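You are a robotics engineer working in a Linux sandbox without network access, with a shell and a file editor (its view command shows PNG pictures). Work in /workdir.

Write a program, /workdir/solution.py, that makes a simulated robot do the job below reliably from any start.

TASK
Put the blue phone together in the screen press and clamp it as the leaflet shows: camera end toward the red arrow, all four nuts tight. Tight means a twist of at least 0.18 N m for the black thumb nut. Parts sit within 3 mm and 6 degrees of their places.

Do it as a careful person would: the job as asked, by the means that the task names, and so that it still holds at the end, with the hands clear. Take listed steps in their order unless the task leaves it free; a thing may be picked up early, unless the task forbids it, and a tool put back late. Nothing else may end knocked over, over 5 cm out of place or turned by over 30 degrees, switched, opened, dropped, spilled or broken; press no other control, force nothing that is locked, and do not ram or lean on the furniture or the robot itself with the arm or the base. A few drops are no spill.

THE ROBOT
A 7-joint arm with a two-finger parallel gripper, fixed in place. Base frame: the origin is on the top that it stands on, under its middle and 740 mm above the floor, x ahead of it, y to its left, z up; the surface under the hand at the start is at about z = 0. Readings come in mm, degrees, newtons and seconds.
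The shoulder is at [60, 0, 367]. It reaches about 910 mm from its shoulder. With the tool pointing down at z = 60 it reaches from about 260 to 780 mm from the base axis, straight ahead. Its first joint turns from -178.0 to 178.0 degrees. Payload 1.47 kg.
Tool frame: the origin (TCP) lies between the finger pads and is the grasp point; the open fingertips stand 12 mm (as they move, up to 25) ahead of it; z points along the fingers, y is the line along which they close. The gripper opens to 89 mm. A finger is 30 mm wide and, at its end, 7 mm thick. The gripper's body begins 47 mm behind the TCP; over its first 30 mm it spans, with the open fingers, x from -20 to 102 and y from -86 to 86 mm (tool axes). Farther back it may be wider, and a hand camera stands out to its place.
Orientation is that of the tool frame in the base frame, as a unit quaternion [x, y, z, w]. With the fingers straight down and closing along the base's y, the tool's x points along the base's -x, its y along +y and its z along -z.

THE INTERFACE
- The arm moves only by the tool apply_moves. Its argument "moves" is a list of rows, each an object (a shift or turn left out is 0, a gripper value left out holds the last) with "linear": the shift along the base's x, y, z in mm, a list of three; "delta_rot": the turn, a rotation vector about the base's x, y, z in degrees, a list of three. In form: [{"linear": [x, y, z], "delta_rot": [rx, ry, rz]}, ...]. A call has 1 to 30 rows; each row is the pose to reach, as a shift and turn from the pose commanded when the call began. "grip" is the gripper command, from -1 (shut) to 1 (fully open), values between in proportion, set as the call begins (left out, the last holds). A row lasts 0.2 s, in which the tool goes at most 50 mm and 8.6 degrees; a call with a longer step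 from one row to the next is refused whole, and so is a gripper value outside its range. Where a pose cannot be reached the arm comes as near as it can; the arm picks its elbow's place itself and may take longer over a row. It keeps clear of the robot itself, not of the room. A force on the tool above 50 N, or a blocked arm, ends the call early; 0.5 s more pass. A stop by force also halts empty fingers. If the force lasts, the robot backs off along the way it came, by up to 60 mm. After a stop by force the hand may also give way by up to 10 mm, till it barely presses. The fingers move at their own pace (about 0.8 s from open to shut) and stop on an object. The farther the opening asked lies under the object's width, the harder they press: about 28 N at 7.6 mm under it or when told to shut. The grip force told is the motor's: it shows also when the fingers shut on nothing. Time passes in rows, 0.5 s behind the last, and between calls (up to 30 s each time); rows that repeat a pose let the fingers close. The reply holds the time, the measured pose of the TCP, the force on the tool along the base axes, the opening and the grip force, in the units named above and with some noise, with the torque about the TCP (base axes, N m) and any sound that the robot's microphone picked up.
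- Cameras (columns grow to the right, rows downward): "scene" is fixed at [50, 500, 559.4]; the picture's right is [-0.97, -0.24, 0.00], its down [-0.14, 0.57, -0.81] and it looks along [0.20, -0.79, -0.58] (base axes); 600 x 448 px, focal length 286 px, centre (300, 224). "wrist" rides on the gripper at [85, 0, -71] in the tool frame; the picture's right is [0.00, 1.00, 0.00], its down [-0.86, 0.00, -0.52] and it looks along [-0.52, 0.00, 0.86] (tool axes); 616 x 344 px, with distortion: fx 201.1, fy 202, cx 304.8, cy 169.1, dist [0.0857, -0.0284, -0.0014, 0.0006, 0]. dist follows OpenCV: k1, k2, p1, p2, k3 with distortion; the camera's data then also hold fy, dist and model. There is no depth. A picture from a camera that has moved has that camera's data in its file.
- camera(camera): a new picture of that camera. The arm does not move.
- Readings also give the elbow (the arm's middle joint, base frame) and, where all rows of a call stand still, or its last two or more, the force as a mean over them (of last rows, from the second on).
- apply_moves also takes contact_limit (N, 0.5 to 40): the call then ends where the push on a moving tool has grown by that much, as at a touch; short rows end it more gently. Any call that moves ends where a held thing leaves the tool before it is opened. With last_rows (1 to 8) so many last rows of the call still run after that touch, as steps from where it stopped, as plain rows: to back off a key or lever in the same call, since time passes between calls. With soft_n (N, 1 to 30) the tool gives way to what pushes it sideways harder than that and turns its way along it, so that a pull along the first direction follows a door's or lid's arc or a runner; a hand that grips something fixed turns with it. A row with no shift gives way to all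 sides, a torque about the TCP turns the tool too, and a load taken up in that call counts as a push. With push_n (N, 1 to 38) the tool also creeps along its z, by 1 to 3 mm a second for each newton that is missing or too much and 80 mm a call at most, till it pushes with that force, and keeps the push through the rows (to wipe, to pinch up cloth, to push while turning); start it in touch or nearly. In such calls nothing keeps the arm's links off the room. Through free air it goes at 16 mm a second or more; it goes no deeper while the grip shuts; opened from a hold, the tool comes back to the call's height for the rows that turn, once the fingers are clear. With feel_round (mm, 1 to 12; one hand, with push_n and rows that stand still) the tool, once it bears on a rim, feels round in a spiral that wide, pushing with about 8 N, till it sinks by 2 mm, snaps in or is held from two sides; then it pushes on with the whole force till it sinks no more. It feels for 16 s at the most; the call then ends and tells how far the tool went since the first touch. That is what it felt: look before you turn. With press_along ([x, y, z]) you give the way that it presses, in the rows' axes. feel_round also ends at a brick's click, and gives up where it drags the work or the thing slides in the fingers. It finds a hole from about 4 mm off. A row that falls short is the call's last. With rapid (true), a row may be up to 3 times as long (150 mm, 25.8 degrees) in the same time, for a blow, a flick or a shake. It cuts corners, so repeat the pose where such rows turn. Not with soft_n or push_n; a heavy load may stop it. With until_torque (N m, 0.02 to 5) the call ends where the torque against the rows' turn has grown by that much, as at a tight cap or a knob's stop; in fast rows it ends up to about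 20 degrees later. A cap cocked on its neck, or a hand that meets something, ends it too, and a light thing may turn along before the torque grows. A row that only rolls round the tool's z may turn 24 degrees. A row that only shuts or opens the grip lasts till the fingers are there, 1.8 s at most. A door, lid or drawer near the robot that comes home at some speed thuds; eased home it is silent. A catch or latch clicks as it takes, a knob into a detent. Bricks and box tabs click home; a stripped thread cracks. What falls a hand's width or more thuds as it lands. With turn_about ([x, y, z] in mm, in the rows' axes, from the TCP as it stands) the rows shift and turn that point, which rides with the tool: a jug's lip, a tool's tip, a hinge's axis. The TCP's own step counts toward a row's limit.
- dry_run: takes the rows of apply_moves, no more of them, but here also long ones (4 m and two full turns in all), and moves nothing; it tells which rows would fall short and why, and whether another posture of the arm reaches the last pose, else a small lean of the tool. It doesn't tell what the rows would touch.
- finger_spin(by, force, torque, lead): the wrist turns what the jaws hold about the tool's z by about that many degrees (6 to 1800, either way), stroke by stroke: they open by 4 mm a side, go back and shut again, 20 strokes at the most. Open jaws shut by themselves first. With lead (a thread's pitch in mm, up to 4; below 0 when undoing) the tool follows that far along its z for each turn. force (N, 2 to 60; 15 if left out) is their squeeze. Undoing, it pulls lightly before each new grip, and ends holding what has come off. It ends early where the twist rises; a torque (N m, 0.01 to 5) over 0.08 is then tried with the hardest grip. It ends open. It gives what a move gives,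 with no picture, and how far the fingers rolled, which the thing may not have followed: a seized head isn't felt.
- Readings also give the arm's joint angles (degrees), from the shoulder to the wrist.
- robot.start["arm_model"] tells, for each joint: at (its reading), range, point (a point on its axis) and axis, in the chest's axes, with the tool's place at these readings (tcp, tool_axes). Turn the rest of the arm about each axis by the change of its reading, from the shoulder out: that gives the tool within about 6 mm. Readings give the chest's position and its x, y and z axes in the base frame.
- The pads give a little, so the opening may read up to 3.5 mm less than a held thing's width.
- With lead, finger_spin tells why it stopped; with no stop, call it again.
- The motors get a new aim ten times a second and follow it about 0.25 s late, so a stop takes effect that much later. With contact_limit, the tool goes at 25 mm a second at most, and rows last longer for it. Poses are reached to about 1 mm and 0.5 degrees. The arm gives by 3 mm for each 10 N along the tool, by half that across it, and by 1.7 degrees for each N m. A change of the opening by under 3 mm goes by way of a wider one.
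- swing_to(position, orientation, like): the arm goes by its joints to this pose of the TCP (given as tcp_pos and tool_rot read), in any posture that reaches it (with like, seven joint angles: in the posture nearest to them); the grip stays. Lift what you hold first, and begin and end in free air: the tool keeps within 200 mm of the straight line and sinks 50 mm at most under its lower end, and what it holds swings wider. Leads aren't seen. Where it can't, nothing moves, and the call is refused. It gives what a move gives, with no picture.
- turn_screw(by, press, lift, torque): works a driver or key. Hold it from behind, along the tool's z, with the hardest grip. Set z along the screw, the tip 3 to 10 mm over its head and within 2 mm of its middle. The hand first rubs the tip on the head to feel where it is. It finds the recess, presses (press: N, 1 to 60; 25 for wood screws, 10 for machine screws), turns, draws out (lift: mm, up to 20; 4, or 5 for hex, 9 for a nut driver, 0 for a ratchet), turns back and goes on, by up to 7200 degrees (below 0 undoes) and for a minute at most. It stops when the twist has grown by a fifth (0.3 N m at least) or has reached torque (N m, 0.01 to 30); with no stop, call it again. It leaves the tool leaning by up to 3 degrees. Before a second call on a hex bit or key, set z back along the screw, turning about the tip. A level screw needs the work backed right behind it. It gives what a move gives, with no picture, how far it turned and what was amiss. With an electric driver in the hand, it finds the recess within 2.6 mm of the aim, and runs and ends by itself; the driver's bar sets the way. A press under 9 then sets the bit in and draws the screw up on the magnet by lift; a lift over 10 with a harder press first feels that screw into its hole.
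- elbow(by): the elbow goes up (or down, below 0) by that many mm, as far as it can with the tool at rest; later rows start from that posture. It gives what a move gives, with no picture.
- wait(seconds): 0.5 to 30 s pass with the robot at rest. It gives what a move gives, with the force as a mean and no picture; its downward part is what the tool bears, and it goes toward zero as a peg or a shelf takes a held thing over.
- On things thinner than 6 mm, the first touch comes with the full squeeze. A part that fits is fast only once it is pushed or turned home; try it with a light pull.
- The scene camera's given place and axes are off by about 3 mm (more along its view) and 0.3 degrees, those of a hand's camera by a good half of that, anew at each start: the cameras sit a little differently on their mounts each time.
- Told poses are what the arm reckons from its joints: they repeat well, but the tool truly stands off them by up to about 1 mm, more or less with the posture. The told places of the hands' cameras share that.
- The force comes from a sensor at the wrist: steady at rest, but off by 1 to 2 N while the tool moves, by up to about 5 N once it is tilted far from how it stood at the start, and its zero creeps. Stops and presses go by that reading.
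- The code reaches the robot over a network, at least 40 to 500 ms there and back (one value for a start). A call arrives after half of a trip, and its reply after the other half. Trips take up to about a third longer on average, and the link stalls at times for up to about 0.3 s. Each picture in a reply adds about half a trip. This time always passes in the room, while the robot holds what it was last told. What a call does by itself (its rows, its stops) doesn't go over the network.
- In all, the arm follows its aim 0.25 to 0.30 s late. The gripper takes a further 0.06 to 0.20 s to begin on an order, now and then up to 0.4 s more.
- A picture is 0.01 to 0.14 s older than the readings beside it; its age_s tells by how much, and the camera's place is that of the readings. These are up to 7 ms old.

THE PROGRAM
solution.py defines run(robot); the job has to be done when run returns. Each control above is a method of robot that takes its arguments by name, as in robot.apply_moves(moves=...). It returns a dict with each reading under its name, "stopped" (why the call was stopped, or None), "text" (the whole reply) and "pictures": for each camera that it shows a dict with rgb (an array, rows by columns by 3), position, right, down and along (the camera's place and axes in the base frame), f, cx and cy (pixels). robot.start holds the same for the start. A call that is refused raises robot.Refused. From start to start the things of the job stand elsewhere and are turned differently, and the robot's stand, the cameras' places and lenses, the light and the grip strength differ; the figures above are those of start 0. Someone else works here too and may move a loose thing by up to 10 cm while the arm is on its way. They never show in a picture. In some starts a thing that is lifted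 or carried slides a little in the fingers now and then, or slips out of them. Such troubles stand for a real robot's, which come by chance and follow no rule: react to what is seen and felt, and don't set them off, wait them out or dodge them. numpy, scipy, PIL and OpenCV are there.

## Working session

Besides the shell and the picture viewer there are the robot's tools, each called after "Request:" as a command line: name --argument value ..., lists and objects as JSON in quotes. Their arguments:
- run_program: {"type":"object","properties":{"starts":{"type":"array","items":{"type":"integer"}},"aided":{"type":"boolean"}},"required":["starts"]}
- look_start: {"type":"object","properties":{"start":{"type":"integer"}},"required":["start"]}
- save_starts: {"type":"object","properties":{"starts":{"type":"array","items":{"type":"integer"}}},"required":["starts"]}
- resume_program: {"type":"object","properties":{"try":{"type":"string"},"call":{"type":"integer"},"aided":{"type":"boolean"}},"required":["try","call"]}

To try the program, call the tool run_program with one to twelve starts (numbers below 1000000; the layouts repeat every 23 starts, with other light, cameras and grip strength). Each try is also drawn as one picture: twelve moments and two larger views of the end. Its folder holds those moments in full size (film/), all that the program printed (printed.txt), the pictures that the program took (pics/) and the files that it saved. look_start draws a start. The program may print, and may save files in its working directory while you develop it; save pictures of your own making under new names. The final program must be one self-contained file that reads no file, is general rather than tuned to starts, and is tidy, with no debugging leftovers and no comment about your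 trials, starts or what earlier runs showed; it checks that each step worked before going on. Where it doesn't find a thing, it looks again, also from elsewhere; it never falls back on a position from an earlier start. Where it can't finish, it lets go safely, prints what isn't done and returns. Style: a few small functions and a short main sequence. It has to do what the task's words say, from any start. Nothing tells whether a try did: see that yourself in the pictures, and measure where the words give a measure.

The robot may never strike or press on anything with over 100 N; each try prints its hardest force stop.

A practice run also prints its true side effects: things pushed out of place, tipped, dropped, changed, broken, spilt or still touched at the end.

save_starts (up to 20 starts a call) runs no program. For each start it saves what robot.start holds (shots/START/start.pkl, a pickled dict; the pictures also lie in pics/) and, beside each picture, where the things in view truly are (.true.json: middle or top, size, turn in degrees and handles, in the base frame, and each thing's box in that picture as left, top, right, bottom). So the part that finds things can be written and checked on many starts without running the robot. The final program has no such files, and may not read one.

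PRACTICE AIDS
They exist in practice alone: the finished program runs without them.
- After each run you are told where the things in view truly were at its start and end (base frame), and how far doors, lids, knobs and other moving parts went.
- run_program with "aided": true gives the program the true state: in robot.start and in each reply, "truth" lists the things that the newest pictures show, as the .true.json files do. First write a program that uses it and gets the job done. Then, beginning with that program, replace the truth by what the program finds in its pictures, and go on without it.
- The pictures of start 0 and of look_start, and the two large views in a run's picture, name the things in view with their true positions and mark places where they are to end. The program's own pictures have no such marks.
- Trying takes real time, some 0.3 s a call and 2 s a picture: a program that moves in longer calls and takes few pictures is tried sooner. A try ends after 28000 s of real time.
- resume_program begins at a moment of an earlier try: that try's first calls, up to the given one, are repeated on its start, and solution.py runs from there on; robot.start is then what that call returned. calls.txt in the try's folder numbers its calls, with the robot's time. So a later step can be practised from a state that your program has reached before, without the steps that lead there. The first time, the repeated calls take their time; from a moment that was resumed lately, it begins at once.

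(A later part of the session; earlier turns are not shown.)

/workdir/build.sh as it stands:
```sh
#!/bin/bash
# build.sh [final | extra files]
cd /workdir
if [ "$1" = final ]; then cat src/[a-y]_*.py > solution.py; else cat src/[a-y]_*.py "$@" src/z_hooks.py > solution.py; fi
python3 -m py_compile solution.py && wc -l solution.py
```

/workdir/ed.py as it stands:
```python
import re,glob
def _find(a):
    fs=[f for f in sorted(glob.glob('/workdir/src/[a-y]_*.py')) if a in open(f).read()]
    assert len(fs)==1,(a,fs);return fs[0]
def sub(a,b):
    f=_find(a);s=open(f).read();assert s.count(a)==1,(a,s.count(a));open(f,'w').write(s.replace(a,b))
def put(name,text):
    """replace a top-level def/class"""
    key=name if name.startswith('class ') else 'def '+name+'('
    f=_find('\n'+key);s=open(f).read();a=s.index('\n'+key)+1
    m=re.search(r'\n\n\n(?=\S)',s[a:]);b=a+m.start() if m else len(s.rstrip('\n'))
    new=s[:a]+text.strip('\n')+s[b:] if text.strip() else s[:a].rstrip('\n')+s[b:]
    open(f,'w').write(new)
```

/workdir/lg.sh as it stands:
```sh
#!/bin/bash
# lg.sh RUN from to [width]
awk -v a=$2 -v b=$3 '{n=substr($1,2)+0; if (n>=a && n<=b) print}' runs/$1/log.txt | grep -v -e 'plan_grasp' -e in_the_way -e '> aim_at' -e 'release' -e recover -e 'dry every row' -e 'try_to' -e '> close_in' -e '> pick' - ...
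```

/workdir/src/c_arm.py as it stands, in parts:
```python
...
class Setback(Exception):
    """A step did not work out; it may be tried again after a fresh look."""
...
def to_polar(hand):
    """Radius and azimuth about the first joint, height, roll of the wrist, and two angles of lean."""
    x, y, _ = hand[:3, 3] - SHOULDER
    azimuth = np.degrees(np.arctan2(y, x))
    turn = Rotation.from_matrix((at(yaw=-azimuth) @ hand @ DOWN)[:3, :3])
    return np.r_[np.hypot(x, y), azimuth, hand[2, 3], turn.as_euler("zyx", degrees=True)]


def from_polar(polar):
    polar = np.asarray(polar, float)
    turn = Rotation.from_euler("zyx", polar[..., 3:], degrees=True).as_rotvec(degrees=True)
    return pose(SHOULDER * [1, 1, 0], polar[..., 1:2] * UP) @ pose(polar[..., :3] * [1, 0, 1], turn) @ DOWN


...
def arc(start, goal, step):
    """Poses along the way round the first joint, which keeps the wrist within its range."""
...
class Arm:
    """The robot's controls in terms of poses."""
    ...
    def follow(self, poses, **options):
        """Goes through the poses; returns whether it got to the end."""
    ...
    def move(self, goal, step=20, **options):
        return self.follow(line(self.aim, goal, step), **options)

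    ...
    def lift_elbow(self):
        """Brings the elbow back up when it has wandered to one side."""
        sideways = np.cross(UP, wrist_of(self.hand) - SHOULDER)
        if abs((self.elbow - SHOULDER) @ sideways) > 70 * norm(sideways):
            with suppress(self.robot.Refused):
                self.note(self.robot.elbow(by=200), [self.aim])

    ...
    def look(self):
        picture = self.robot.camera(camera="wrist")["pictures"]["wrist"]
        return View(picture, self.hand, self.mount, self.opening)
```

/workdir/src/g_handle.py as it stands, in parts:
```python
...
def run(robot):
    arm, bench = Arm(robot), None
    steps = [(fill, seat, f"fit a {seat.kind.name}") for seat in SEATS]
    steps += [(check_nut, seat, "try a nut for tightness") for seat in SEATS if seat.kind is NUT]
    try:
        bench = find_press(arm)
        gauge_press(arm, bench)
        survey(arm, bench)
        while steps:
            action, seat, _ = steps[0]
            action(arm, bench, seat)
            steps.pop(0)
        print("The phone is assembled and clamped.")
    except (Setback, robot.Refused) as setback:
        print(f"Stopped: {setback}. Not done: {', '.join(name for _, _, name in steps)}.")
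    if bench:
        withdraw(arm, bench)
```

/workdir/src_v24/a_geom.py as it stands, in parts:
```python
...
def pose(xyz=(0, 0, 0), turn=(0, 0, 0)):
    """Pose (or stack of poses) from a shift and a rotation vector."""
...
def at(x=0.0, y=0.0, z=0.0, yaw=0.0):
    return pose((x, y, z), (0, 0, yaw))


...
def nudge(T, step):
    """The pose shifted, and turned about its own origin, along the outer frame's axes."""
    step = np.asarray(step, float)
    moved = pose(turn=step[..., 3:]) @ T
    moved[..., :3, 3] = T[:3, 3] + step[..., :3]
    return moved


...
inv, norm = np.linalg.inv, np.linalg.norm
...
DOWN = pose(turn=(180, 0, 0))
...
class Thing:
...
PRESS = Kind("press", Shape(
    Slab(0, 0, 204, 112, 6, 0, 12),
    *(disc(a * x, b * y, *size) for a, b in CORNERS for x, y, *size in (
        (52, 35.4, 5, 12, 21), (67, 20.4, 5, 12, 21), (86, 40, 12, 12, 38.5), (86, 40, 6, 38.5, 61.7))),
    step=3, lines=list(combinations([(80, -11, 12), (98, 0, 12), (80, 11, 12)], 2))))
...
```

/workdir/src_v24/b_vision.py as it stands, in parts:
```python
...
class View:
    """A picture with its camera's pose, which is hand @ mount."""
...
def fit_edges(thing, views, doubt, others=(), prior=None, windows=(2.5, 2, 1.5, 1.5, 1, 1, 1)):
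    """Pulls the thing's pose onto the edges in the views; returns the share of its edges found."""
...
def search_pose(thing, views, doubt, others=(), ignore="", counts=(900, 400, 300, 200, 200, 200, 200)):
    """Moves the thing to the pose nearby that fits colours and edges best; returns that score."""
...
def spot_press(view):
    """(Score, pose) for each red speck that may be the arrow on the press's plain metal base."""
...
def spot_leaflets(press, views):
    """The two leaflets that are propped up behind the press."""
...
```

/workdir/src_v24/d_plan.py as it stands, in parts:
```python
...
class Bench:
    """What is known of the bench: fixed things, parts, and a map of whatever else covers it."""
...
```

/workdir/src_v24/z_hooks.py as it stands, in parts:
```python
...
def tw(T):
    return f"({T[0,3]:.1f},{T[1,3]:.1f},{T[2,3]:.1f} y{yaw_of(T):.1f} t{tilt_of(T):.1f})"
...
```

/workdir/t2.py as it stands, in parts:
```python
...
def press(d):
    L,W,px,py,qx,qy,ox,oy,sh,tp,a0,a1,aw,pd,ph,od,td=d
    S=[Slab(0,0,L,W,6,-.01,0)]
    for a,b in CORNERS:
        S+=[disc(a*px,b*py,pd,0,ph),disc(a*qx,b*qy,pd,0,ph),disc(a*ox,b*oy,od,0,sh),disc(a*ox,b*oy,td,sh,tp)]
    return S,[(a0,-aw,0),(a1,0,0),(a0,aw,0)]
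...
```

```bash
cd /workdir && python3 - <<'E'
from ed import *
put('find_press','''
def sweep(arm, radius, height, lean, azimuths):
    """Views from an arc high over the bench."""
    for azimuth in np.clip(azimuths, -90, 90):
        goal = from_polar([radius, azimuth, height, 0, lean, 0])
        arm.follow([*arc(arm.aim, goal, 38), goal])
        arm.lift_elbow()
        yield arm.look()


def find_press(arm):
    """Looks for the press from high up, then at what stands behind it; returns the bench."""
    views = [View(arm.robot.start["pictures"]["wrist"], arm.hand, arm.mount, arm.opening)]
    arm.move(nudge(arm.aim, [0, 0, max(0, 330 - arm.aim[2, 3]), 0, 0, 0]), grip=1)
    for radius, azimuths in ((410, (-75, -38, 0, 38, 75)), (370, (90, 55, 20, -20, -55, -90))):
        views += sweep(arm, radius, 330, -24, azimuths)
        score, place = max((found for view in views for found in spot_press(view)),
                           key=lambda found: found[0], default=(0, None))
        if score > 0.35:
            press, (radius, azimuth, *_) = Thing(PRESS, place, placed=True), to_polar(place @ DOWN)
            views += sweep(arm, 460, 370, -58, [to_polar(place @ at(x, 250) @ DOWN)[1] for x in (-750, -400, 0)])
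            views += sweep(arm, np.clip(radius, 310, 450), 330, -20, [azimuth])
            search_pose(press, views[-1:], np.array([6, 6, 0.01, 0.01, 0.01, 4]))
            fit_edges(press, views, [8, 8, 0.01, 0.01, 0.01, 3], windows=(4, 3, 2, 2))
            return Bench(press, list(spot_leaflets(press, views)))
    raise Setback("the press is not to be seen")
''')
E
cat > x_find.py <<'E'

def run(robot):
    arm=Arm(robot);b=find_press(arm)
    print(tw(b.press.pose),[tw(inv(b.press.pose)@l.pose@at(y=-150)) for l in b.homes],arm.joints)
E
./build.sh x_find.py; ./lg.sh 025_start14 446 454 300;  ./lg.sh 025_start123 220 229 300; grep -n "by force\|above 50\|force on" runs/025_start{14,123,119}/log.txt | cut -c1-330
```

```text
1845 solution.py
[446] mv 7 {} 927.6 [374.2,-43.3,210.0] F [0.0,0.4,-0.4] op 27.5 0.0 j57 -10 40 
[448] look (429.1,-77.3,297.9 y-125.6 t163.1)
[448] < misfit 0.35 plate(421.4,-81.9,38.4 y134.9 t0.0)s0.68
[450] mv 16 {} 935.9 [373.6,334.6,74.9] F [0.1,0.2,-0.6] op 88.8 0.1 j57 -52 76 
[451] mv 2 {'cl': 6} 938.3 [389.6,350.0,60.3] F [0.1,0.3,-0.6] op 88.8 0.0 j57 -53 76 row 2: touch
[452] mv 1 {'cl': 10} 939.7 [390.0,350.0,75.5] F [-0.1,0.2,-0.6] op 88.8 0.0 j57 -51 75 
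[452] ! inspect Setback('something is in the way of the hand')
[454] mv 6 {} 942.7 [390.2,332.3,58.1] F [-0.1,0.4,-0.9] op 88.8 0.0 j57 -59 62 
[220] mv 6 {} 399.1 [298.2,-37.5,122.2] F [0.1,-0.1,0.1] op 88.5 0.0 j57 47 -142 
[221] elbow 0 {'by': 200} 400.2 [298.9,-37.7,122.6] F [0.0,-0.2,0.4] op 88.5 0.0 j57 40 -137 
[222] look (300.8,28.4,208.1 y-0.1 t162.0)
[222] < inspect [ pad(298.1,24.7,0.0 y47.5 t0.0)s0.98] pad(298.1,24.7,0.0 y47.5 t0.0)s0.98
[222] > leaflet_shift pad(298.1,24.7,0.0 y47.5 t0.0)s0.98 prop(648.6,145.7,130.6 y-44.3 t60.2)s0.00 
[222] < leaflet_shift 0.00 pad(298.1,24.7,0.0 y47.5 t0.0)s0.98 prop(648.6,145.7,130.6 y-44.3 t60.2)s0.00
[223] mv 3 {'grip': 0.55} 404.7 [298.9,-37.8,122.6] F [0.0,-0.1,0.2] op 68.5 0.0 j57 40 -137 
[225] mv 12 {} 408.0 [299.7,7.1,87.4] F [-0.1,0.1,0.2] op 68.5 0.0 j57 28 -81 stops so far: 1; row 10: the arm was blocked (arm near the robot's body); the commanded pose is now 
[226] mv 1 {'cl': 10} 409.2 [299.8,6.9,102.4] F [0.1,0.0,0.2] op 68.5 0.0 j57 35 -85 stops so far: 1
[226] ! close_in Setback('something is in the way of the hand')
[228] mv 12 {} 412.6 [252.4,7.8,117.7] F [0.0,-0.1,0.2] op 68.5 0.1 j57 27 -136 stops so far: 1
runs/025_start14/log.txt:142:[139]     apply_moves 9 {'contact_limit': 4} 299.3 [483.7, -105.4, 50.1] F [-0.7, 0.2, -0.7] op 28.0 25.4 j57 16 18 el 598.8  stopped in row 7: the force on the tool changed by as much as was asked; the commanded pose now lies on the ro
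runs/025_start14/log.txt:208:[165]     apply_moves 9 {'contact_limit': 4} 361.4 [358.3, -57.7, 43.0] F [-0.7, 0.2, -1.0] op 28.0 25.4 j57 -13 -135 el 630.0  stopped in row 9: the force on the tool changed by as much as was asked; the commanded pose now lies on the ro
runs/025_start14/log.txt:270:[191]     apply_moves 9 {'contact_limit': 4} 416.1 [444.7, -144.7, 42.2] F [-0.6, 0.4, -0.6] op 28.0 26.4 j57 22 7 el 602.2  stopped in row 9: the force on the tool changed by as much as was asked; the commanded pose now lies on the ro
runs/025_start14/log.txt:324:[217]     apply_moves 9 {'contact_limit': 4} 468.4 [397.1, -18.9, 43.2] F [0.1, 0.2, -0.5] op 28.0 25.2 j57 2 39 el 623.3  stopped in row 9: the force on the tool changed by as much as was asked; the commanded pose now lies on the ro
runs/025_start14/log.txt:380:[241]     apply_moves 15 {'contact_limit': 4} 517.3 [420.9, -81.2, 35.2] F [-0.5, -0.1, -0.2] op 56.8 25.0 j57 28 10 el 608.0  stopped in row 15: the force on the tool changed by as much as was asked; the commanded pose now lies on the r
runs/025_start14/log.txt:476:[297]     apply_moves 11 {'contact_limit': 4} 632.0 [406.6, -67.4, 43.5] F [0.1, 0.3, -0.3] op 56.8 24.4 j57 2 32 el 620.0  stopped in row 11: the force on the tool changed by as much as was asked; the commanded pose now lies on the r
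runs/025_start14/log.txt:552:[337]     apply_moves 15 {'contact_limit': 2.5} 703.5 [410.9, -70.8, 50.3] F [0.4, 0.1, -0.3] op 0.0 18.1 j57 -28 -34 el 621.0  stopped in row 14: the force on the tool changed by as much as was asked; the commanded pose now lies on the r
runs/025_start14/log.txt:583:[348]     apply_moves 8 {'contact_limit': 2} 733.7 [670.9, -158.4, 35.2] F [0.0, 0.2, -0.2] op 37.5 0.1 j57 1 30 el 486.0  stopped in row 5: the force on the tool changed by as much as was asked; the commanded pose now lies on the ro
runs/025_start14/log.txt:618:[372]     apply_moves 15 {'contact_limit': 2.5} 777.5 [448.5, -109.7, 50.9] F [0.0, 0.2, -0.5] op 0.0 21.0 j57 -17 -47 el 610.0  stopped in row 15: the force on the tool changed by as much as was asked; the commanded pose now lies on the r
runs/025_start14/log.txt:713:[415]     apply_moves 6 {'contact_limit': 4} 868.4 [420.5, -81.8, 52.9] F [-0.3, 0.4, -0.5] op 56.8 24.3 j57 -124 160 el 546.9  stopped in row 6: the force on the tool changed by as much as was asked; the commanded pose now lies on the ro
runs/025_start14/log.txt:770:[441]     apply_moves 16 {'contact_limit': 4} 920.6 [421.0, -81.9, 76.4] F [0.1, 0.6, -2.5] op 16.0 26.8 j57 -6 37 el 633.9  stopped in row 16: the force on the tool changed by as much as was asked; the commanded pose now lies on the r
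runs/025_start14/log.txt:796:[451]     apply_moves 2 {'contact_limit': 6} 938.3 [389.6, 350.0, 60.3] F [0.1, 0.3, -0.6] op 88.8 0.0 j57 -53 76 el 583.0  stopped in row 2: the force on the tool changed by as much as was asked; the commanded pose now lies on the ro
runs/025_start14/log.txt:845:[471]     apply_moves 12 {'contact_limit': 4} 984.3 [510.4, -113.8, 73.6] F [-0.1, 0.6, -0.4] op 17.5 23.8 j57 20 -13 el 600.0  stopped in row 12: the force on the tool changed by as much as was asked; the commanded pose now lies on the r
runs/025_start14/log.txt:909:[495]     apply_moves 12 {'contact_limit': 4} 1034.2 [330.9, -48.6, 72.8] F [0.2, 0.6, -0.4] op 17.5 26.9 j57 22 -10 el 651.1  stopped in row 12: the force on the tool changed by as much as was asked; the commanded pose now lies on the r
runs/025_start14/log.txt:969:[519]     apply_moves 12 {'contact_limit': 4} 1083.6 [454.0, -171.0, 73.0] F [0.4, 0.1, -0.2] op 18.0 21.5 j57 -1 7 el 614.9  stopped in row 12: the force on the tool changed by as much as was asked; the commanded pose now lies on the r
runs/025_start14/log.txt:1028:[546]     apply_moves 12 {'contact_limit': 4} 1138.7 [388.7, 8.4, 72.9] F [0.0, 0.4, -0.6] op 18.0 23.7 j57 2 0 el 642.0  stopped in row 12: the force on the tool changed by as much as was asked; the commanded pose now lies on the r
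runs/025_start14/log.txt:1089:[572]     apply_moves 8 {'contact_limit': 4} 1189.4 [509.8, -114.1, 89.1] F [0.0, 0.1, -0.6] op 26.0 24.4 j57 24 -16 el 605.1  stopped in row 5: the force on the tool changed by as much as was asked; the commanded pose now lies on the ro
runs/025_start14/log.txt:1156:[599]     apply_moves 8 {'contact_limit': 4} 1405.4 [331.8, -48.9, 89.8] F [-0.3, -0.1, -0.4] op 25.5 22.6 j57 0 4 el 659.0  stopped in row 5: the force on the tool changed by as much as was asked; the commanded pose now lies on the ro
runs/025_start14/log.txt:1161:[602]     finger_spin 0 {'by': 1800, 'lead': 1.0, 'torque': 0.25} 1551.8 [331.0, -48.6, 81.4] F [0.0, -0.5, -2.4] op 25.5 27.1 j57 29 140 el 654.1  stops so far: 1, the hardest at 50 N; stopped: the force on the tool passed its limit at 50 N (the readings are
runs/025_start14/log.txt:1163:[604]     finger_spin 0 {'by': 1800, 'lead': 1.0, 'torque': 0.25} 1564.9 [331.2, -48.5, 81.5] F [0.6, 0.0, -0.5] op 26.0 26.9 j57 31 149 el 654.1  stops so far: 2, the hardest at 50 N; stopped: the force on the tool passed its limit at 50 N (the readings are
runs/025_start14/log.txt:1165:[606]     finger_spin 0 {'by': 1800, 'lead': 1.0, 'torque': 0.25} 1571.7 [329.5, -47.5, 82.7] F [-4.9, 1.2, 10.5] op 25.5 27.0 j57 38 173 el 652.0  stops so far: 3, the hardest at 60 N; stopped: the force on the tool passed its limit at 60 N (the readings are
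runs/025_start14/log.txt:1221:[632]     apply_moves 11 {'contact_limit': 3} 1647.7 [559.2, -28.2, 27.5] F [-0.2, -0.1, -0.1] op 25.5 23.4 j57 27 15 el 558.1  stops so far: 3, the hardest at 60 N; stopped in row 11: the force on the tool changed by as much as was asked;
runs/025_start14/log.txt:1267:[652]     apply_moves 8 {'contact_limit': 4} 1688.1 [452.8, -170.2, 89.4] F [-0.1, -0.2, -0.7] op 26.0 24.0 j57 2 4 el 624.1  stops so far: 3, the hardest at 60 N; stopped in row 5: the force on the tool changed by as much as was asked; 
runs/025_start14/log.txt:1319:[678]     apply_moves 11 {'contact_limit': 3} 1891.0 [592.3, -8.7, 30.0] F [0.8, -0.6, -0.5] op 26.0 23.1 j57 65 -116 el 546.9  stops so far: 3, the hardest at 60 N; stopped in row 11: the force on the tool changed by as much as was asked;
runs/025_start14/log.txt:1367:[704]     apply_moves 8 {'contact_limit': 4} 1935.6 [388.4, 7.5, 89.4] F [0.0, -1.0, -0.4] op 25.5 22.8 j57 12 -8 el 649.2  stops so far: 3, the hardest at 60 N; stopped in row 5: the force on the tool changed by as much as was asked; 
runs/025_start123/log.txt:132:[130]     apply_moves 9 {'contact_limit': 4} 241.8 [483.1, -105.0, 50.0] F [-0.2, 0.5, -0.5] op 28.0 25.8 j57 30 8 el 594.1  stopped in row 6: the force on the tool changed by as much as was asked; the commanded pose now lies on the ro
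runs/025_start123/log.txt:200:[158]     apply_moves 9 {'contact_limit': 4} 300.1 [358.7, -57.4, 42.7] F [0.1, -0.2, 0.6] op 28.0 27.5 j57 -9 -138 el 629.1  stopped in row 9: the force on the tool changed by as much as was asked; the commanded pose now lies on the ro
runs/025_start123/log.txt:263:[185]     apply_moves 9 {'contact_limit': 4} 348.1 [445.1, -143.7, 42.8] F [-0.1, -0.3, 0.8] op 28.0 26.4 j57 28 3 el 600.0  stopped in row 9: the force on the tool changed by as much as was asked; the commanded pose now lies on the ro
runs/025_start123/log.txt:316:[210]     apply_moves 9 {'contact_limit': 4} 386.6 [397.1, -18.5, 42.7] F [-0.2, -0.3, 1.0] op 28.0 26.0 j57 -55 -96 el 613.0  stopped in row 9: the force on the tool changed by as much as was asked; the commanded pose now lies on the ro
runs/025_start123/log.txt:394:[244]     apply_moves 15 {'contact_limit': 4} 445.4 [421.9, -81.9, 35.1] F [-0.2, 0.4, 1.1] op 56.8 26.0 j57 -18 45 el 610.1  stops so far: 1; stopped in row 15: the force on the tool changed by as much as was asked; the commanded pose n
runs/025_start123/log.txt:446:[268]     apply_moves 11 {'contact_limit': 4} 482.4 [420.4, -80.0, 43.4] F [-0.1, 0.4, 1.3] op 56.8 25.8 j57 -24 51 el 613.8  stops so far: 1; stopped in row 11: the force on the tool changed by as much as was asked; the commanded pose n
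runs/025_start123/log.txt:489:[286]     apply_moves 10 {'contact_limit': 2} 509.1 [559.6, -176.9, 21.7] F [-0.1, 0.2, 0.6] op 58.0 0.2 j57 -24 60 el 540.0  stops so far: 1; stopped in row 6: the force on the tool changed by as much as was asked; the commanded pose no
runs/025_start123/log.txt:526:[312]     apply_moves 15 {'contact_limit': 2.5} 544.5 [410.9, -71.6, 50.3] F [-0.2, 0.4, 0.6] op 0.0 22.5 j57 -32 -32 el 619.9  stops so far: 1; stopped in row 14: the force on the tool changed by as much as was asked; the commanded pose n
runs/025_start123/log.txt:559:[325]     apply_moves 8 {'contact_limit': 2} 570.0 [601.0, -89.5, 33.5] F [-0.3, 0.2, 0.7] op 38.0 0.2 j57 18 -7 el 539.9  stops so far: 1; stopped in row 6: the force on the tool changed by as much as was asked; the commanded pose no
runs/025_start123/log.txt:597:[345]     apply_moves 7 {'contact_limit': 2} 601.4 [601.8, -82.2, 30.4] F [-0.2, 0.1, 0.6] op 35.5 0.4 j57 -15 -61 el 550.0  stops so far: 1; stopped in row 7: the force on the tool changed by as much as was asked; the commanded pose no
runs/025_start123/log.txt:632:[362]     apply_moves 7 {'contact_limit': 2} 634.5 [602.5, -81.3, 31.3] F [-0.2, 0.2, 0.3] op 35.5 0.2 j57 18 95 el 538.8  stops so far: 1; stopped in row 7: the force on the tool changed by as much as was asked; the commanded pose no
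runs/025_start123/log.txt:670:[382]     apply_moves 7 {'contact_limit': 2} 669.8 [627.2, -90.1, 36.0] F [0.1, 0.4, 0.6] op 31.2 0.1 j57 -9 -77 el 487.8  stops so far: 1; stopped in row 4: the force on the tool changed by as much as was asked; the commanded pose no
runs/025_start123/log.txt:702:[396]     apply_moves 8 {'contact_limit': 2} 699.2 [618.5, -90.7, 32.8] F [0.0, 0.1, 0.1] op 38.0 0.4 j57 8 3 el 507.1  stops so far: 1; stopped in row 8: the force on the tool changed by as much as was asked; the commanded pose no
runs/025_start123/log.txt:740:[416]     apply_moves 7 {'contact_limit': 2} 732.7 [630.2, -87.1, 35.2] F [0.4, 0.0, 0.6] op 30.5 0.1 j57 26 85 el 486.9  stops so far: 1; stopped in row 3: the force on the tool changed by as much as was asked; the commanded pose no
runs/025_start123/log.txt:808:[455]     apply_moves 15 {'contact_limit': 2.5} 795.8 [448.5, -109.0, 50.8] F [-0.1, 0.2, 0.3] op 0.0 21.9 j57 -16 -48 el 610.1  stops so far: 1; stopped in row 14: the force on the tool changed by as much as was asked; the commanded pose n
runs/025_start123/log.txt:836:[467]     apply_moves 11 {'contact_limit': 2} 824.4 [664.1, -223.9, 19.7] F [-0.3, 0.2, 0.1] op 68.8 0.0 j57 26 98 el 456.0  stops so far: 1; stopped in row 7: the force on the tool changed by as much as was asked; the commanded pose no
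runs/025_start123/log.txt:847:[477]     apply_moves 11 {'contact_limit': 3} 837.6 [467.8, -284.2, 29.3] F [-0.1, 0.2, 0.0] op 55.5 27.3 j57 40 50 el 567.9  stops so far: 1; stopped in row 5: the force on the tool changed by as much as was asked; the commanded pose no
runs/025_start123/log.txt:877:[491]     apply_moves 11 {'contact_limit': 2} 862.2 [460.0, -307.4, 19.2] F [-0.1, 0.1, 0.0] op 68.8 0.0 j57 -15 -84 el 553.9  stops so far: 1; stopped in row 7: the force on the tool changed by as much as was asked; the commanded pose no
runs/025_start123/log.txt:906:[506]     apply_moves 11 {'contact_limit': 2} 892.8 [436.5, -340.1, 18.7] F [-0.4, 0.4, 0.2] op 68.8 0.1 j57 26 60 el 547.9  stops so far: 1; stopped in row 9: the force on the tool changed by as much as was asked; the commanded pose no
runs/025_start123/log.txt:921:[516]     apply_moves 7 {'contact_limit': 4} 916.3 [407.2, -66.3, 49.7] F [0.5, -0.1, 0.6] op 57.2 24.8 j57 -30 -123 el 620.9  stops so far: 1; stopped in row 7: the force on the tool changed by as much as was asked; the commanded pose no
runs/025_start123/log.txt:976:[542]     apply_moves 11 {'contact_limit': 3} 964.4 [410.1, -269.2, 25.2] F [-0.2, -0.3, -0.1] op 57.2 26.5 j57 -30 -57 el 577.0  stops so far: 1; stopped in row 11: the force on the tool changed by as much as was asked; the commanded pose n
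runs/025_start123/log.txt:1071:[585]     apply_moves 16 {'contact_limit': 4} 1035.6 [420.6, -80.3, 76.5] F [0.2, 0.3, -2.6] op 16.0 27.4 j57 -19 47 el 633.1  stops so far: 1; stopped in row 16: the force on the tool changed by as much as was asked; the commanded pose n
runs/025_start123/log.txt:1130:[608]     apply_moves 12 {'contact_limit': 4} 1075.3 [509.8, -113.9, 72.4] F [0.1, 0.4, 0.0] op 18.0 23.0 j57 -6 5 el 603.0  stops so far: 1; stopped in row 12: the force on the tool changed by as much as was asked; the commanded pose n
runs/025_start123/log.txt:1196:[634]     apply_moves 12 {'contact_limit': 4} 1118.3 [330.9, -47.9, 72.8] F [0.2, 0.3, -0.4] op 18.0 24.5 j57 7 0 el 652.2  stops so far: 1; stopped in row 12: the force on the tool changed by as much as was asked; the commanded pose n
runs/025_start123/log.txt:1257:[659]     apply_moves 12 {'contact_limit': 4} 1164.8 [454.0, -170.3, 72.2] F [-0.1, 0.1, 0.2] op 18.0 26.3 j57 0 6 el 615.0  stops so far: 1; stopped in row 12: the force on the tool changed by as much as was asked; the commanded pose n
runs/025_start123/log.txt:1314:[684]     apply_moves 12 {'contact_limit': 4} 1207.8 [388.1, 8.5, 73.0] F [-0.2, 0.0, 0.1] op 18.0 27.3 j57 -9 8 el 641.9  stops so far: 1; stopped in row 12: the force on the tool changed by as much as was asked; the commanded pose n
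runs/025_start123/log.txt:1379:[713]     apply_moves 8 {'contact_limit': 4} 1249.1 [509.6, -113.2, 89.2] F [0.1, 0.4, 0.0] op 25.5 24.8 j57 20 -13 el 607.0  stops so far: 1; stopped in row 6: the force on the tool changed by as much as was asked; the commanded pose no
runs/025_start123/log.txt:1441:[739]     apply_moves 8 {'contact_limit': 4} 1442.6 [331.3, -48.3, 89.6] F [-0.2, 0.2, -0.1] op 25.5 23.8 j57 0 5 el 658.9  stops so far: 1; stopped in row 5: the force on the tool changed by as much as was asked; the commanded pose no
runs/025_start123/log.txt:1446:[742]     finger_spin 0 {'by': 1800, 'lead': 1.0, 'torque': 0.25} 1580.7 [330.6, -49.0, 81.4] F [0.7, -0.6, -0.2] op 25.5 27.9 j57 20 113 el 655.0  stops so far: 2, the hardest at 50 N; stopped: the force on the tool passed its limit at 50 N (the readings are
runs/025_start123/log.txt:1448:[744]     finger_spin 0 {'by': 1800, 'lead': 1.0, 'torque': 0.25} 1585.5 [330.4, -49.2, 82.5] F [-4.3, -0.2, 11.8] op 25.5 28.3 j57 19 118 el 654.9  stops so far: 3, the hardest at 61 N; stopped: the force on the tool passed its limit at 61 N (the readings are
runs/025_start123/log.txt:1450:[746]     finger_spin 0 {'by': 1800, 'lead': 1.0, 'torque': 0.25} 1590.9 [330.6, -48.9, 81.6] F [-1.8, 0.2, 3.6] op 25.5 28.4 j57 23 127 el 653.9  stops so far: 4, the hardest at 61 N; stopped: the force on the tool passed its limit at 50 N (the readings are
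runs/025_start123/log.txt:1452:[748]     finger_spin 0 {'by': 1800, 'lead': 1.0, 'torque': 0.25} 1595.9 [330.4, -48.8, 81.7] F [-2.5, -0.3, 6.9] op 25.5 27.4 j57 24 130 el 654.0  stops so far: 5, the hardest at 61 N; stopped: the force on the tool passed its limit at 50 N (the readings are
runs/025_start123/log.txt:1454:[750]     finger_spin 0 {'by': 1800, 'lead': 1.0, 'torque': 0.25} 1600.8 [329.9, -48.8, 83.0] F [-6.2, -0.1, 16.9] op 25.5 27.6 j57 23 133 el 655.1  stops so far: 6, the hardest at 70 N; stopped: the force on the tool passed its limit at 70 N (the readings are
runs/025_start123/log.txt:1520:[783]     apply_moves 8 {'contact_limit': 4} 1655.8 [453.5, -170.2, 89.2] F [-1.3, -2.4, -2.3] op 25.5 24.6 j57 22 -10 el 619.1  stops so far: 6, the hardest at 70 N; stopped in row 4: the force on the tool changed by as much as was asked; 
runs/025_start123/log.txt:1605:[843]     apply_moves 12 {'contact_limit': 4} 1771.1 [818.6, -73.7, 34.9] F [0.2, -0.3, -0.2] op 33.2 0.2 j57 -8 -44 el 392.0  stops so far: 6, the hardest at 70 N; stopped in row 12: the force on the tool changed by as much as was asked;
runs/025_start123/log.txt:1606:[844]     apply_moves 4 {'contact_limit': 4} 1772.7 [818.3, -72.5, 31.6] F [0.2, 0.0, -0.3] op 33.2 0.2 j57 -14 -41 el 385.9  stops so far: 6, the hardest at 70 N; stopped in row 4: the force on the tool changed by as much as was asked; 
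runs/025_start123/log.txt:1613:[850]     apply_moves 11 {'contact_limit': 3} 1785.3 [598.4, -15.6, 32.2] F [0.0, 0.2, 0.6] op 25.5 23.6 j57 77 -118 el 545.2  stops so far: 6, the hardest at 70 N; stopped in row 11: the force on the tool changed by as much as was asked;
runs/025_start123/log.txt:1666:[877]     apply_moves 8 {'contact_limit': 4} 1829.6 [453.6, -170.1, 89.1] F [0.1, -0.1, 0.4] op 25.5 24.0 j57 -22 23 el 619.1  stops so far: 6, the hardest at 70 N; stopped in row 5: the force on the tool changed by as much as was asked; 
runs/025_start123/log.txt:1708:[898]     apply_moves 12 {'contact_limit': 4} 2016.9 [567.0, -246.4, 33.7] F [-0.4, -0.2, 0.4] op 38.5 0.1 j57 -30 -111 el 523.2  stops so far: 6, the hardest at 70 N; stopped in row 12: the force on the tool changed by as much as was asked;
runs/025_start123/log.txt:1709:[899]     apply_moves 4 {'contact_limit': 4} 2018.2 [567.5, -245.8, 33.5] F [-0.3, 0.7, 1.1] op 38.5 0.0 j57 -32 -110 el 521.9  stops so far: 6, the hardest at 70 N; stopped in row 3: the force on the tool changed by as much as was asked; 
runs/025_start123/log.txt:1741:[918]     apply_moves 11 {'contact_limit': 3} 2053.0 [558.1, -174.9, 28.7] F [0.4, 0.3, 0.5] op 25.5 25.6 j57 -24 73 el 537.0  stops so far: 6, the hardest at 70 N; stopped in row 11: the force on the tool changed by as much as was asked;
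runs/025_start123/log.txt:1787:[942]     apply_moves 8 {'contact_limit': 4} 2091.1 [388.2, 8.1, 89.0] F [0.4, -0.5, -0.3] op 25.5 23.8 j57 -32 25 el 644.1  stops so far: 6, the hardest at 70 N; stopped in row 6: the force on the tool changed by as much as was asked; 
runs/025_start119/log.txt:141:[139]     apply_moves 9 {'contact_limit': 4} 262.1 [482.8, -104.1, 42.4] F [0.2, -0.6, 0.1] op 27.9 26.2 j57 2 29 el 595.7  stopped in row 9: the force on the tool changed by as much as was asked; the commanded pose now lies on the ro
runs/025_start119/log.txt:205:[163]     apply_moves 9 {'contact_limit': 4} 302.6 [357.1, -57.1, 42.9] F [-0.3, -0.2, 0.8] op 27.9 25.6 j57 17 21 el 629.9  stopped in row 9: the force on the tool changed by as much as was asked; the commanded pose now lies on the ro
runs/025_start119/log.txt:273:[190]     apply_moves 9 {'contact_limit': 4} 350.9 [443.7, -143.5, 42.9] F [-0.6, 0.7, 0.2] op 27.9 27.4 j57 13 14 el 603.9  stopped in row 9: the force on the tool changed by as much as was asked; the commanded pose now lies on the ro
runs/025_start119/log.txt:330:[215]     apply_moves 9 {'contact_limit': 4} 393.7 [396.2, -18.7, 42.1] F [-0.1, -0.2, 0.2] op 27.9 25.9 j57 -1 42 el 622.9  stopped in row 9: the force on the tool changed by as much as was asked; the commanded pose now lies on the ro
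runs/025_start119/log.txt:385:[242]     apply_moves 15 {'contact_limit': 4} 441.1 [420.5, -81.1, 34.9] F [-0.3, 0.2, 0.7] op 56.8 26.4 j57 35 5 el 606.2  stopped in row 15: the force on the tool changed by as much as was asked; the commanded pose now lies on the r
runs/025_start119/log.txt:442:[267]     apply_moves 11 {'contact_limit': 4} 484.1 [420.2, -80.3, 43.2] F [-0.3, -0.2, 0.4] op 57.2 26.0 j57 4 28 el 615.9  stopped in row 11: the force on the tool changed by as much as was asked; the commanded pose now lies on the r
runs/025_start119/log.txt:485:[285]     apply_moves 8 {'contact_limit': 2} 511.2 [653.2, -70.3, 29.3] F [-0.4, 0.0, 0.7] op 52.8 0.1 j57 -6 63 el 469.9  stopped in row 3: the force on the tool changed by as much as was asked; the commanded pose now lies on the ro
runs/025_start119/log.txt:518:[300]     apply_moves 9 {'contact_limit': 2} 538.9 [671.8, -97.9, 28.0] F [-0.9, -0.3, 1.4] op 57.6 0.0 j57 -5 60 el 454.1  stopped in row 7: the force on the tool changed by as much as was asked; the commanded pose now lies on the ro
runs/025_start119/log.txt:587:[340]     apply_moves 15 {'contact_limit': 2.5} 605.6 [411.7, -71.1, 49.9] F [-0.1, -0.3, 0.1] op 0.0 22.4 j57 -8 -50 el 623.0  stopped in row 14: the force on the tool changed by as much as was asked; the commanded pose now lies on the r
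runs/025_start119/log.txt:619:[352]     apply_moves 8 {'contact_limit': 2} 631.8 [670.1, -158.8, 34.3] F [-0.5, -0.2, 0.8] op 38.4 0.1 j57 16 20 el 484.0  stopped in row 5: the force on the tool changed by as much as was asked; the commanded pose now lies on the ro
runs/025_start119/log.txt:660:[382]     apply_moves 15 {'contact_limit': 2.5} 675.5 [447.7, -108.6, 50.6] F [-0.2, 0.0, 1.0] op 0.0 22.3 j57 -9 -53 el 611.0  stopped in row 14: the force on the tool changed by as much as was asked; the commanded pose now lies on the r
runs/025_start119/log.txt:703:[400]     apply_moves 7 {'contact_limit': 4} 708.5 [420.2, -80.6, 48.0] F [-0.2, 0.1, 0.7] op 56.8 25.2 j57 11 23 el 619.0  stopped in row 7: the force on the tool changed by as much as was asked; the commanded pose now lies on the ro
runs/025_start119/log.txt:755:[425]     apply_moves 6 {'contact_limit': 4} 750.4 [439.5, -100.2, 52.3] F [-0.2, -0.2, 0.6] op 56.8 25.3 j57 -125 161 el 533.9  stopped in row 6: the force on the tool changed by as much as was asked; the commanded pose now lies on the ro
runs/025_start119/log.txt:812:[451]     apply_moves 16 {'contact_limit': 4} 794.8 [421.0, -81.5, 77.0] F [-0.3, 0.0, -1.8] op 16.0 24.1 j57 -2 34 el 635.0  stopped in row 16: the force on the tool changed by as much as was asked; the commanded pose now lies on the r
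runs/025_start119/log.txt:873:[476]     apply_moves 12 {'contact_limit': 4} 838.3 [509.3, -113.3, 72.7] F [-0.4, -0.5, 0.6] op 17.7 26.3 j57 -21 16 el 599.9  stopped in row 12: the force on the tool changed by as much as was asked; the commanded pose now lies on the r
runs/025_start119/log.txt:938:[501]     apply_moves 12 {'contact_limit': 4} 879.1 [329.9, -47.9, 73.0] F [-0.1, -0.5, 0.3] op 17.7 25.8 j57 -21 20 el 650.8  stopped in row 12: the force on the tool changed by as much as was asked; the commanded pose now lies on the r
runs/025_start119/log.txt:1001:[528]     apply_moves 12 {'contact_limit': 4} 924.5 [453.1, -170.4, 72.6] F [-0.6, -0.1, 0.2] op 17.7 23.5 j57 -29 27 el 608.1  stopped in row 12: the force on the tool changed by as much as was asked; the commanded pose now lies on the r
runs/025_start119/log.txt:1058:[553]     apply_moves 12 {'contact_limit': 4} 970.4 [386.9, 7.6, 73.0] F [-0.4, -0.6, 0.5] op 18.1 26.3 j57 -5 5 el 643.0  stopped in row 12: the force on the tool changed by as much as was asked; the commanded pose now lies on the r
runs/025_start119/log.txt:1118:[578]     apply_moves 8 {'contact_limit': 4} 1011.1 [509.0, -113.0, 89.3] F [0.0, -0.5, 0.5] op 25.6 25.7 j57 -22 16 el 606.1  stopped in row 6: the force on the tool changed by as much as was asked; the commanded pose now lies on the ro
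runs/025_start119/log.txt:1184:[604]     apply_moves 8 {'contact_limit': 4} 1207.1 [331.3, -48.3, 89.7] F [-0.1, 0.0, 0.6] op 25.6 25.7 j57 0 5 el 659.0  stopped in row 5: the force on the tool changed by as much as was asked; the commanded pose now lies on the ro
runs/025_start119/log.txt:1241:[629]     apply_moves 11 {'contact_limit': 3} 1405.7 [585.1, -12.6, 29.3] F [-0.2, 0.2, 0.2] op 26.0 25.7 j57 37 -91 el 556.0  stopped in row 11: the force on the tool changed by as much as was asked; the commanded pose now lies on the r
runs/025_start119/log.txt:1293:[654]     apply_moves 8 {'contact_limit': 4} 1445.2 [452.5, -169.5, 89.6] F [0.1, 0.5, 0.2] op 25.6 24.7 j57 26 -12 el 618.1  stopped in row 5: the force on the tool changed by as much as was asked; the commanded pose now lies on the ro
runs/025_start119/log.txt:1344:[679]     apply_moves 11 {'contact_limit': 3} 1645.6 [574.7, -0.8, 30.1] F [0.4, 0.7, 0.7] op 25.6 24.6 j57 8 -25 el 523.1  stopped in row 11: the force on the tool changed by as much as was asked; the commanded pose now lies on the r
runs/025_start119/log.txt:1392:[705]     apply_moves 8 {'contact_limit': 4} 1682.6 [387.6, 8.2, 88.7] F [-0.1, 0.4, 0.0] op 26.0 24.0 j57 1 0 el 649.1  stopped in row 6: the force on the tool changed by as much as was asked; the commanded pose now lies on the ro
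runs/025_start119/log.txt:1423:[725]     finger_spin 0 {'by': 1800, 'lead': 1.0, 'torque': 0.25} 1889.3 [331.7, -48.2, 85.9] F [0.0, 0.5, 0.6] op 26.0 27.9 j57 20 123 el 656.0  stops so far: 1, the hardest at 50 N; stopped: the force on the tool passed its limit at 50 N (the readings are
runs/025_start119/log.txt:1425:[727]     finger_spin 0 {'by': 1800, 'lead': 1.0, 'torque': 0.25} 1894.7 [331.5, -48.4, 86.9] F [3.5, 0.7, -8.7] op 25.6 27.8 j57 20 137 el 657.0  stops so far: 2, the hardest at 50 N; stopped: the force on the tool passed its limit at 50 N (the readings are
```

Request:
run_program --starts '[118,14,17,15]' --aided true

```text
start 118: the program ran to its end; ended at 42 s after 22 calls; force stops 0; side effects: none; picture: runs/026_start118/film.png
truly, at the start (base frame, mm): cream corner block middle [160.0, 465.0, 11.0], turned -14.0 degrees; cream corner block middle [379.0, 465.0, 11.0], turned 105.0 degrees; cream corner block middle [524.0, 401.0, 11.0], turned -3.0 degrees; cream corner block middle [375.0, 392.0, 11.0], turned 73.0 degrees; red press pad middle [242.0, 308.0, 4.0], turned -14.0 degrees; red press pad middle [263.0, 399.0, 4.0], turned 2.0 degrees; blue phone body middle [285.0, -185.0, 4.0], turned 178.0 degrees; small main board middle [372.0, -97.0, 12.0], turned -85.0 degrees; slim black battery middle [392.0, 6.0, 10.0], turned -97.0 degrees; white touch screen middle [231.0, -102.0, 10.0], turned 3.0 degrees; clear press plate middle [389.0, 178.0, 16.0], turned -98.0 degrees; yellow buffer middle [73.0, 448.0, 5.0], turned 87.0 degrees; yellow buffer middle [353.0, 325.0, 5.0], turned -3.0 degrees; yellow buffer middle [439.0, 405.0, 5.0], turned -12.0 degrees; black thumb nut middle [434.0, -66.0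, 7.0], turned 144.0 degrees; black thumb nut middle [507.0, -149.0, 7.0], turned -160.0 degrees
truly, at the end (base frame, mm): cream corner block middle [160.0, 465.0, 11.0], turned -14.0 degrees; cream corner block middle [379.0, 465.0, 11.0], turned 105.0 degrees; cream corner block middle [524.0, 401.0, 11.0], turned -3.0 degrees; cream corner block middle [375.0, 392.0, 11.0], turned 73.0 degrees; red press pad middle [242.0, 308.0, 4.0], turned -14.0 degrees; red press pad middle [263.0, 399.0, 4.0], turned 2.0 degrees; blue phone body middle [285.0, -185.0, 4.0], turned 178.0 degrees; small main board middle [372.0, -97.0, 12.0], turned -85.0 degrees; slim black battery middle [392.0, 6.0, 10.0], turned -97.0 degrees; white touch screen middle [231.0, -102.0, 10.0], turned 3.0 degrees; clear press plate middle [389.0, 178.0, 16.0], turned -98.0 degrees; yellow buffer middle [73.0, 448.0, 5.0], turned 87.0 degrees; yellow buffer middle [353.0, 325.0, 5.0], turned -3.0 degrees; yellow buffer middle [439.0, 405.0, 5.0], turned -12.0 degrees; yellow buffer middle [120.0, 252.0, 5.0], turned -170.0 degrees; black thumb nut middle [434.0, -66.0, 7.0], turned 144.0 degrees
(241.0,142.9,-0.0 y-89.9 t0.0) ['(11.2,240.1,0.1 y0.2 t60.1)', '(-612.4,236.2,0.4 y0.4 t60.0)'] [19.5, -52.4, 17.8, 161.9, 21.1, 50.5, -16.4]
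calls 22 pics 9 cpu 3 wall 27

start 14: the program ran to its end; ended at 30 s after 28 calls; force stops 0; side effects: none; picture: runs/026_start14/film.png
truly, at the start (base frame, mm): cream corner block middle [371.0, 209.0, 11.0], turned -29.0 degrees; cream corner block middle [256.0, -121.0, 11.0], turned -69.0 degrees; cream corner block middle [419.0, 146.0, 11.0], turned 162.0 degrees; cream corner block middle [417.0, 282.0, 11.0], turned -165.0 degrees; red press pad middle [323.0, 42.0, 4.0], turned 49.0 degrees; red press pad middle [219.0, 104.0, 4.0], turned -134.0 degrees; blue phone body middle [488.0, -233.0, 4.0], turned -153.0 degrees; small main board middle [684.0, -161.0, 12.0], turned -45.0 degrees; slim black battery middle [620.0, -103.0, 11.0], turned -38.0 degrees; white touch screen middle [617.0, -242.0, 10.0], turned 41.0 degrees; clear press plate middle [509.0, 19.0, 16.0], turned -42.0 degrees; yellow buffer middle [300.0, 214.0, 5.0], turned -54.0 degrees; yellow buffer middle [301.0, 151.0, 5.0], turned -91.0 degrees; yellow buffer middle [391.0, 101.0, 5.0], turned 158.0 degrees; yellow buffer middle [450.0, 359.0, 5.0], turned 91.0 degrees; black thumb nut middle [555.0, -125.0, 7.0], turned -144.0 degrees
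truly, at the end (base frame, mm): cream corner block middle [371.0, 209.0, 11.0], turned -29.0 degrees; cream corner block middle [256.0, -121.0, 11.0], turned -69.0 degrees; cream corner block middle [419.0, 146.0, 11.0], turned 162.0 degrees; cream corner block middle [417.0, 282.0, 11.0], turned -165.0 degrees; red press pad middle [323.0, 42.0, 4.0], turned 49.0 degrees; red press pad middle [219.0, 104.0, 4.0], turned -134.0 degrees; blue phone body middle [488.0, -233.0, 4.0], turned -153.0 degrees; small main board middle [684.0, -161.0, 12.0], turned -45.0 degrees; slim black battery middle [620.0, -103.0, 11.0], turned -38.0 degrees; white touch screen middle [617.0, -242.0, 10.0], turned 41.0 degrees; clear press plate middle [509.0, 19.0, 16.0], turned -42.0 degrees; yellow buffer middle [300.0, 214.0, 5.0], turned -54.0 degrees; yellow buffer middle [301.0, 151.0, 5.0], turned -91.0 degrees; yellow buffer middle [391.0, 101.0, 5.0], turned 158.0 degrees; yellow buffer middle [450.0, 359.0, 5.0], turned 91.0 degrees; black thumb nut middle [555.0, -125.0, 7.0], turned -144.0 degrees
(420.2,-80.5,0.0 y-45.1 t0.0) ['(1.3,237.8,-0.3 y0.0 t60.1)', '(-455.1,325.7,0.0 y0.4 t60.0)'] [104.2, -114.8, -37.9, 128.1, -89.0, 142.4, -175.6]
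calls 28 pics 9 cpu 3 wall 24

start 17: the program ran to its end; ended at 34 s after 22 calls; force stops 0; side effects: none; picture: runs/026_start17/film.png
truly, at the start (base frame, mm): cream corner block middle [78.0, -392.0, 11.0], turned -48.0 degrees; cream corner block middle [420.0, -145.0, 11.0], turned 116.0 degrees; cream corner block middle [168.0, -99.0, 11.0], turned -107.0 degrees; cream corner block middle [359.0, -256.0, 11.0], turned -138.0 degrees; red press pad middle [172.0, -247.0, 4.0], turned -5.0 degrees; red press pad middle [164.0, -162.0, 4.0], turned -2.0 degrees; blue phone body middle [35.0, -554.0, 4.0], turned 177.0 degrees; small main board middle [321.0, -638.0, 12.0], turned -95.0 degrees; slim black battery middle [271.0, -566.0, 2.0], turned -93.0 degrees; white touch screen middle [122.0, -645.0, 8.0], turned -8.0 degrees; clear press plate middle [322.0, -416.0, 16.0], turned -91.0 degrees; yellow buffer middle [292.0, -281.0, 5.0], turned 154.0 degrees; yellow buffer middle [298.0, -209.0, 5.0], turned -62.0 degrees; yellow buffer middle [303.0, -84.0, 5.0], turned -91.0 degrees; yellow buffer middle [403.0, -502.0, 5.0], turned -103.0 degrees; black thumb nut middle [381.0, -692.0, 7.0], turned -154.0 degrees
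truly, at the end (base frame, mm): cream corner block middle [78.0, -392.0, 11.0], turned -48.0 degrees; cream corner block middle [420.0, -145.0, 11.0], turned 116.0 degrees; cream corner block middle [168.0, -99.0, 11.0], turned -107.0 degrees; cream corner block middle [359.0, -256.0, 11.0], turned -138.0 degrees; red press pad middle [172.0, -247.0, 4.0], turned -5.0 degrees; red press pad middle [164.0, -162.0, 4.0], turned -2.0 degrees; blue phone body middle [35.0, -554.0, 4.0], turned 177.0 degrees; small main board middle [321.0, -638.0, 12.0], turned -95.0 degrees; slim black battery middle [271.0, -566.0, 2.0], turned -93.0 degrees; white touch screen middle [122.0, -645.0, 8.0], turned -8.0 degrees; clear press plate middle [322.0, -416.0, 16.0], turned -91.0 degrees; yellow buffer middle [292.0, -281.0, 5.0], turned 154.0 degrees; yellow buffer middle [298.0, -209.0, 5.0], turned -62.0 degrees; yellow buffer middle [403.0, -502.0, 5.0], turned -103.0 degrees; black thumb nut middle [381.0, -692.0, 7.0], turned -154.0 degrees; black thumb nut middle [536.0, -655.0, 7.0], turned 37.0 degrees
(191.7,-406.5,0.0 y-90.1 t0.0) ['(-2.5,247.5,0.1 y0.3 t60.1)', '(-613.1,231.5,-1.4 y-0.1 t60.6)'] [-96.3, -23.0, 23.5, 144.2, 15.3, 37.5, -11.3]
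calls 22 pics 9 cpu 3 wall 24

start 15: the program ran to its end; ended at 34 s after 21 calls; force stops 0; side effects: none; picture: runs/026_start15/film.png
truly, at the start (base frame, mm): cream corner block middle [218.0, 344.0, 11.0], turned 150.0 degrees; cream corner block middle [242.0, 410.0, 11.0], turned 147.0 degrees; cream corner block middle [272.0, 349.0, 11.0], turned 97.0 degrees; cream corner block middle [175.0, 399.0, 11.0], turned 99.0 degrees; red press pad middle [387.0, 99.0, 4.0], turned 145.0 degrees; red press pad middle [221.0, 219.0, 4.0], turned 110.0 degrees; blue phone body middle [539.0, 132.0, 4.0], turned -159.0 degrees; small main board middle [693.0, 392.0, 10.0], turned -10.0 degrees; slim black battery middle [615.0, 371.0, 11.0], turned -11.0 degrees; white touch screen middle [704.0, 215.0, 10.0], turned 93.0 degrees; clear press plate middle [448.0, 350.0, 16.0], turned -1.0 degrees; yellow buffer middle [138.0, 304.0, 5.0], turned 132.0 degrees; yellow buffer middle [315.0, 393.0, 5.0], turned -4.0 degrees; yellow buffer middle [337.0, 435.0, 5.0], turned 34.0 degrees; yellow buffer middle [121.0, 431.0, 5.0], turned 91.0 degrees; black thumb nut middle [682.0, 309.0, 7.0], turned -8.0 degrees
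truly, at the end (base frame, mm): cream corner block middle [218.0, 344.0, 11.0], turned 150.0 degrees; cream corner block middle [242.0, 410.0, 11.0], turned 147.0 degrees; cream corner block middle [272.0, 349.0, 11.0], turned 97.0 degrees; cream corner block middle [175.0, 399.0, 11.0], turned 99.0 degrees; red press pad middle [387.0, 99.0, 4.0], turned 145.0 degrees; red press pad middle [221.0, 219.0, 4.0], turned 110.0 degrees; blue phone body middle [539.0, 132.0, 4.0], turned -159.0 degrees; small main board middle [693.0, 392.0, 10.0], turned -10.0 degrees; slim black battery middle [615.0, 371.0, 11.0], turned -11.0 degrees; white touch screen middle [704.0, 215.0, 10.0], turned 93.0 degrees; clear press plate middle [448.0, 350.0, 16.0], turned -1.0 degrees; yellow buffer middle [138.0, 304.0, 5.0], turned 132.0 degrees; yellow buffer middle [315.0, 393.0, 5.0], turned -4.0 degrees; yellow buffer middle [337.0, 435.0, 5.0], turned 34.0 degrees; yellow buffer middle [121.0, 431.0, 5.0], turned 91.0 degrees; black thumb nut middle [682.0, 309.0, 7.0], turned -8.0 degrees
(455.7,238.6,0.0 y0.1 t0.0) ['(1.0,242.3,-0.7 y-0.2 t60.0)', '(-607.9,235.0,-1.3 y0.0 t60.1)'] [-0.5, -19.3, 30.5, 140.3, 16.3, 37.1, -12.0]
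calls 21 pics 9 cpu 3 wall 24
```

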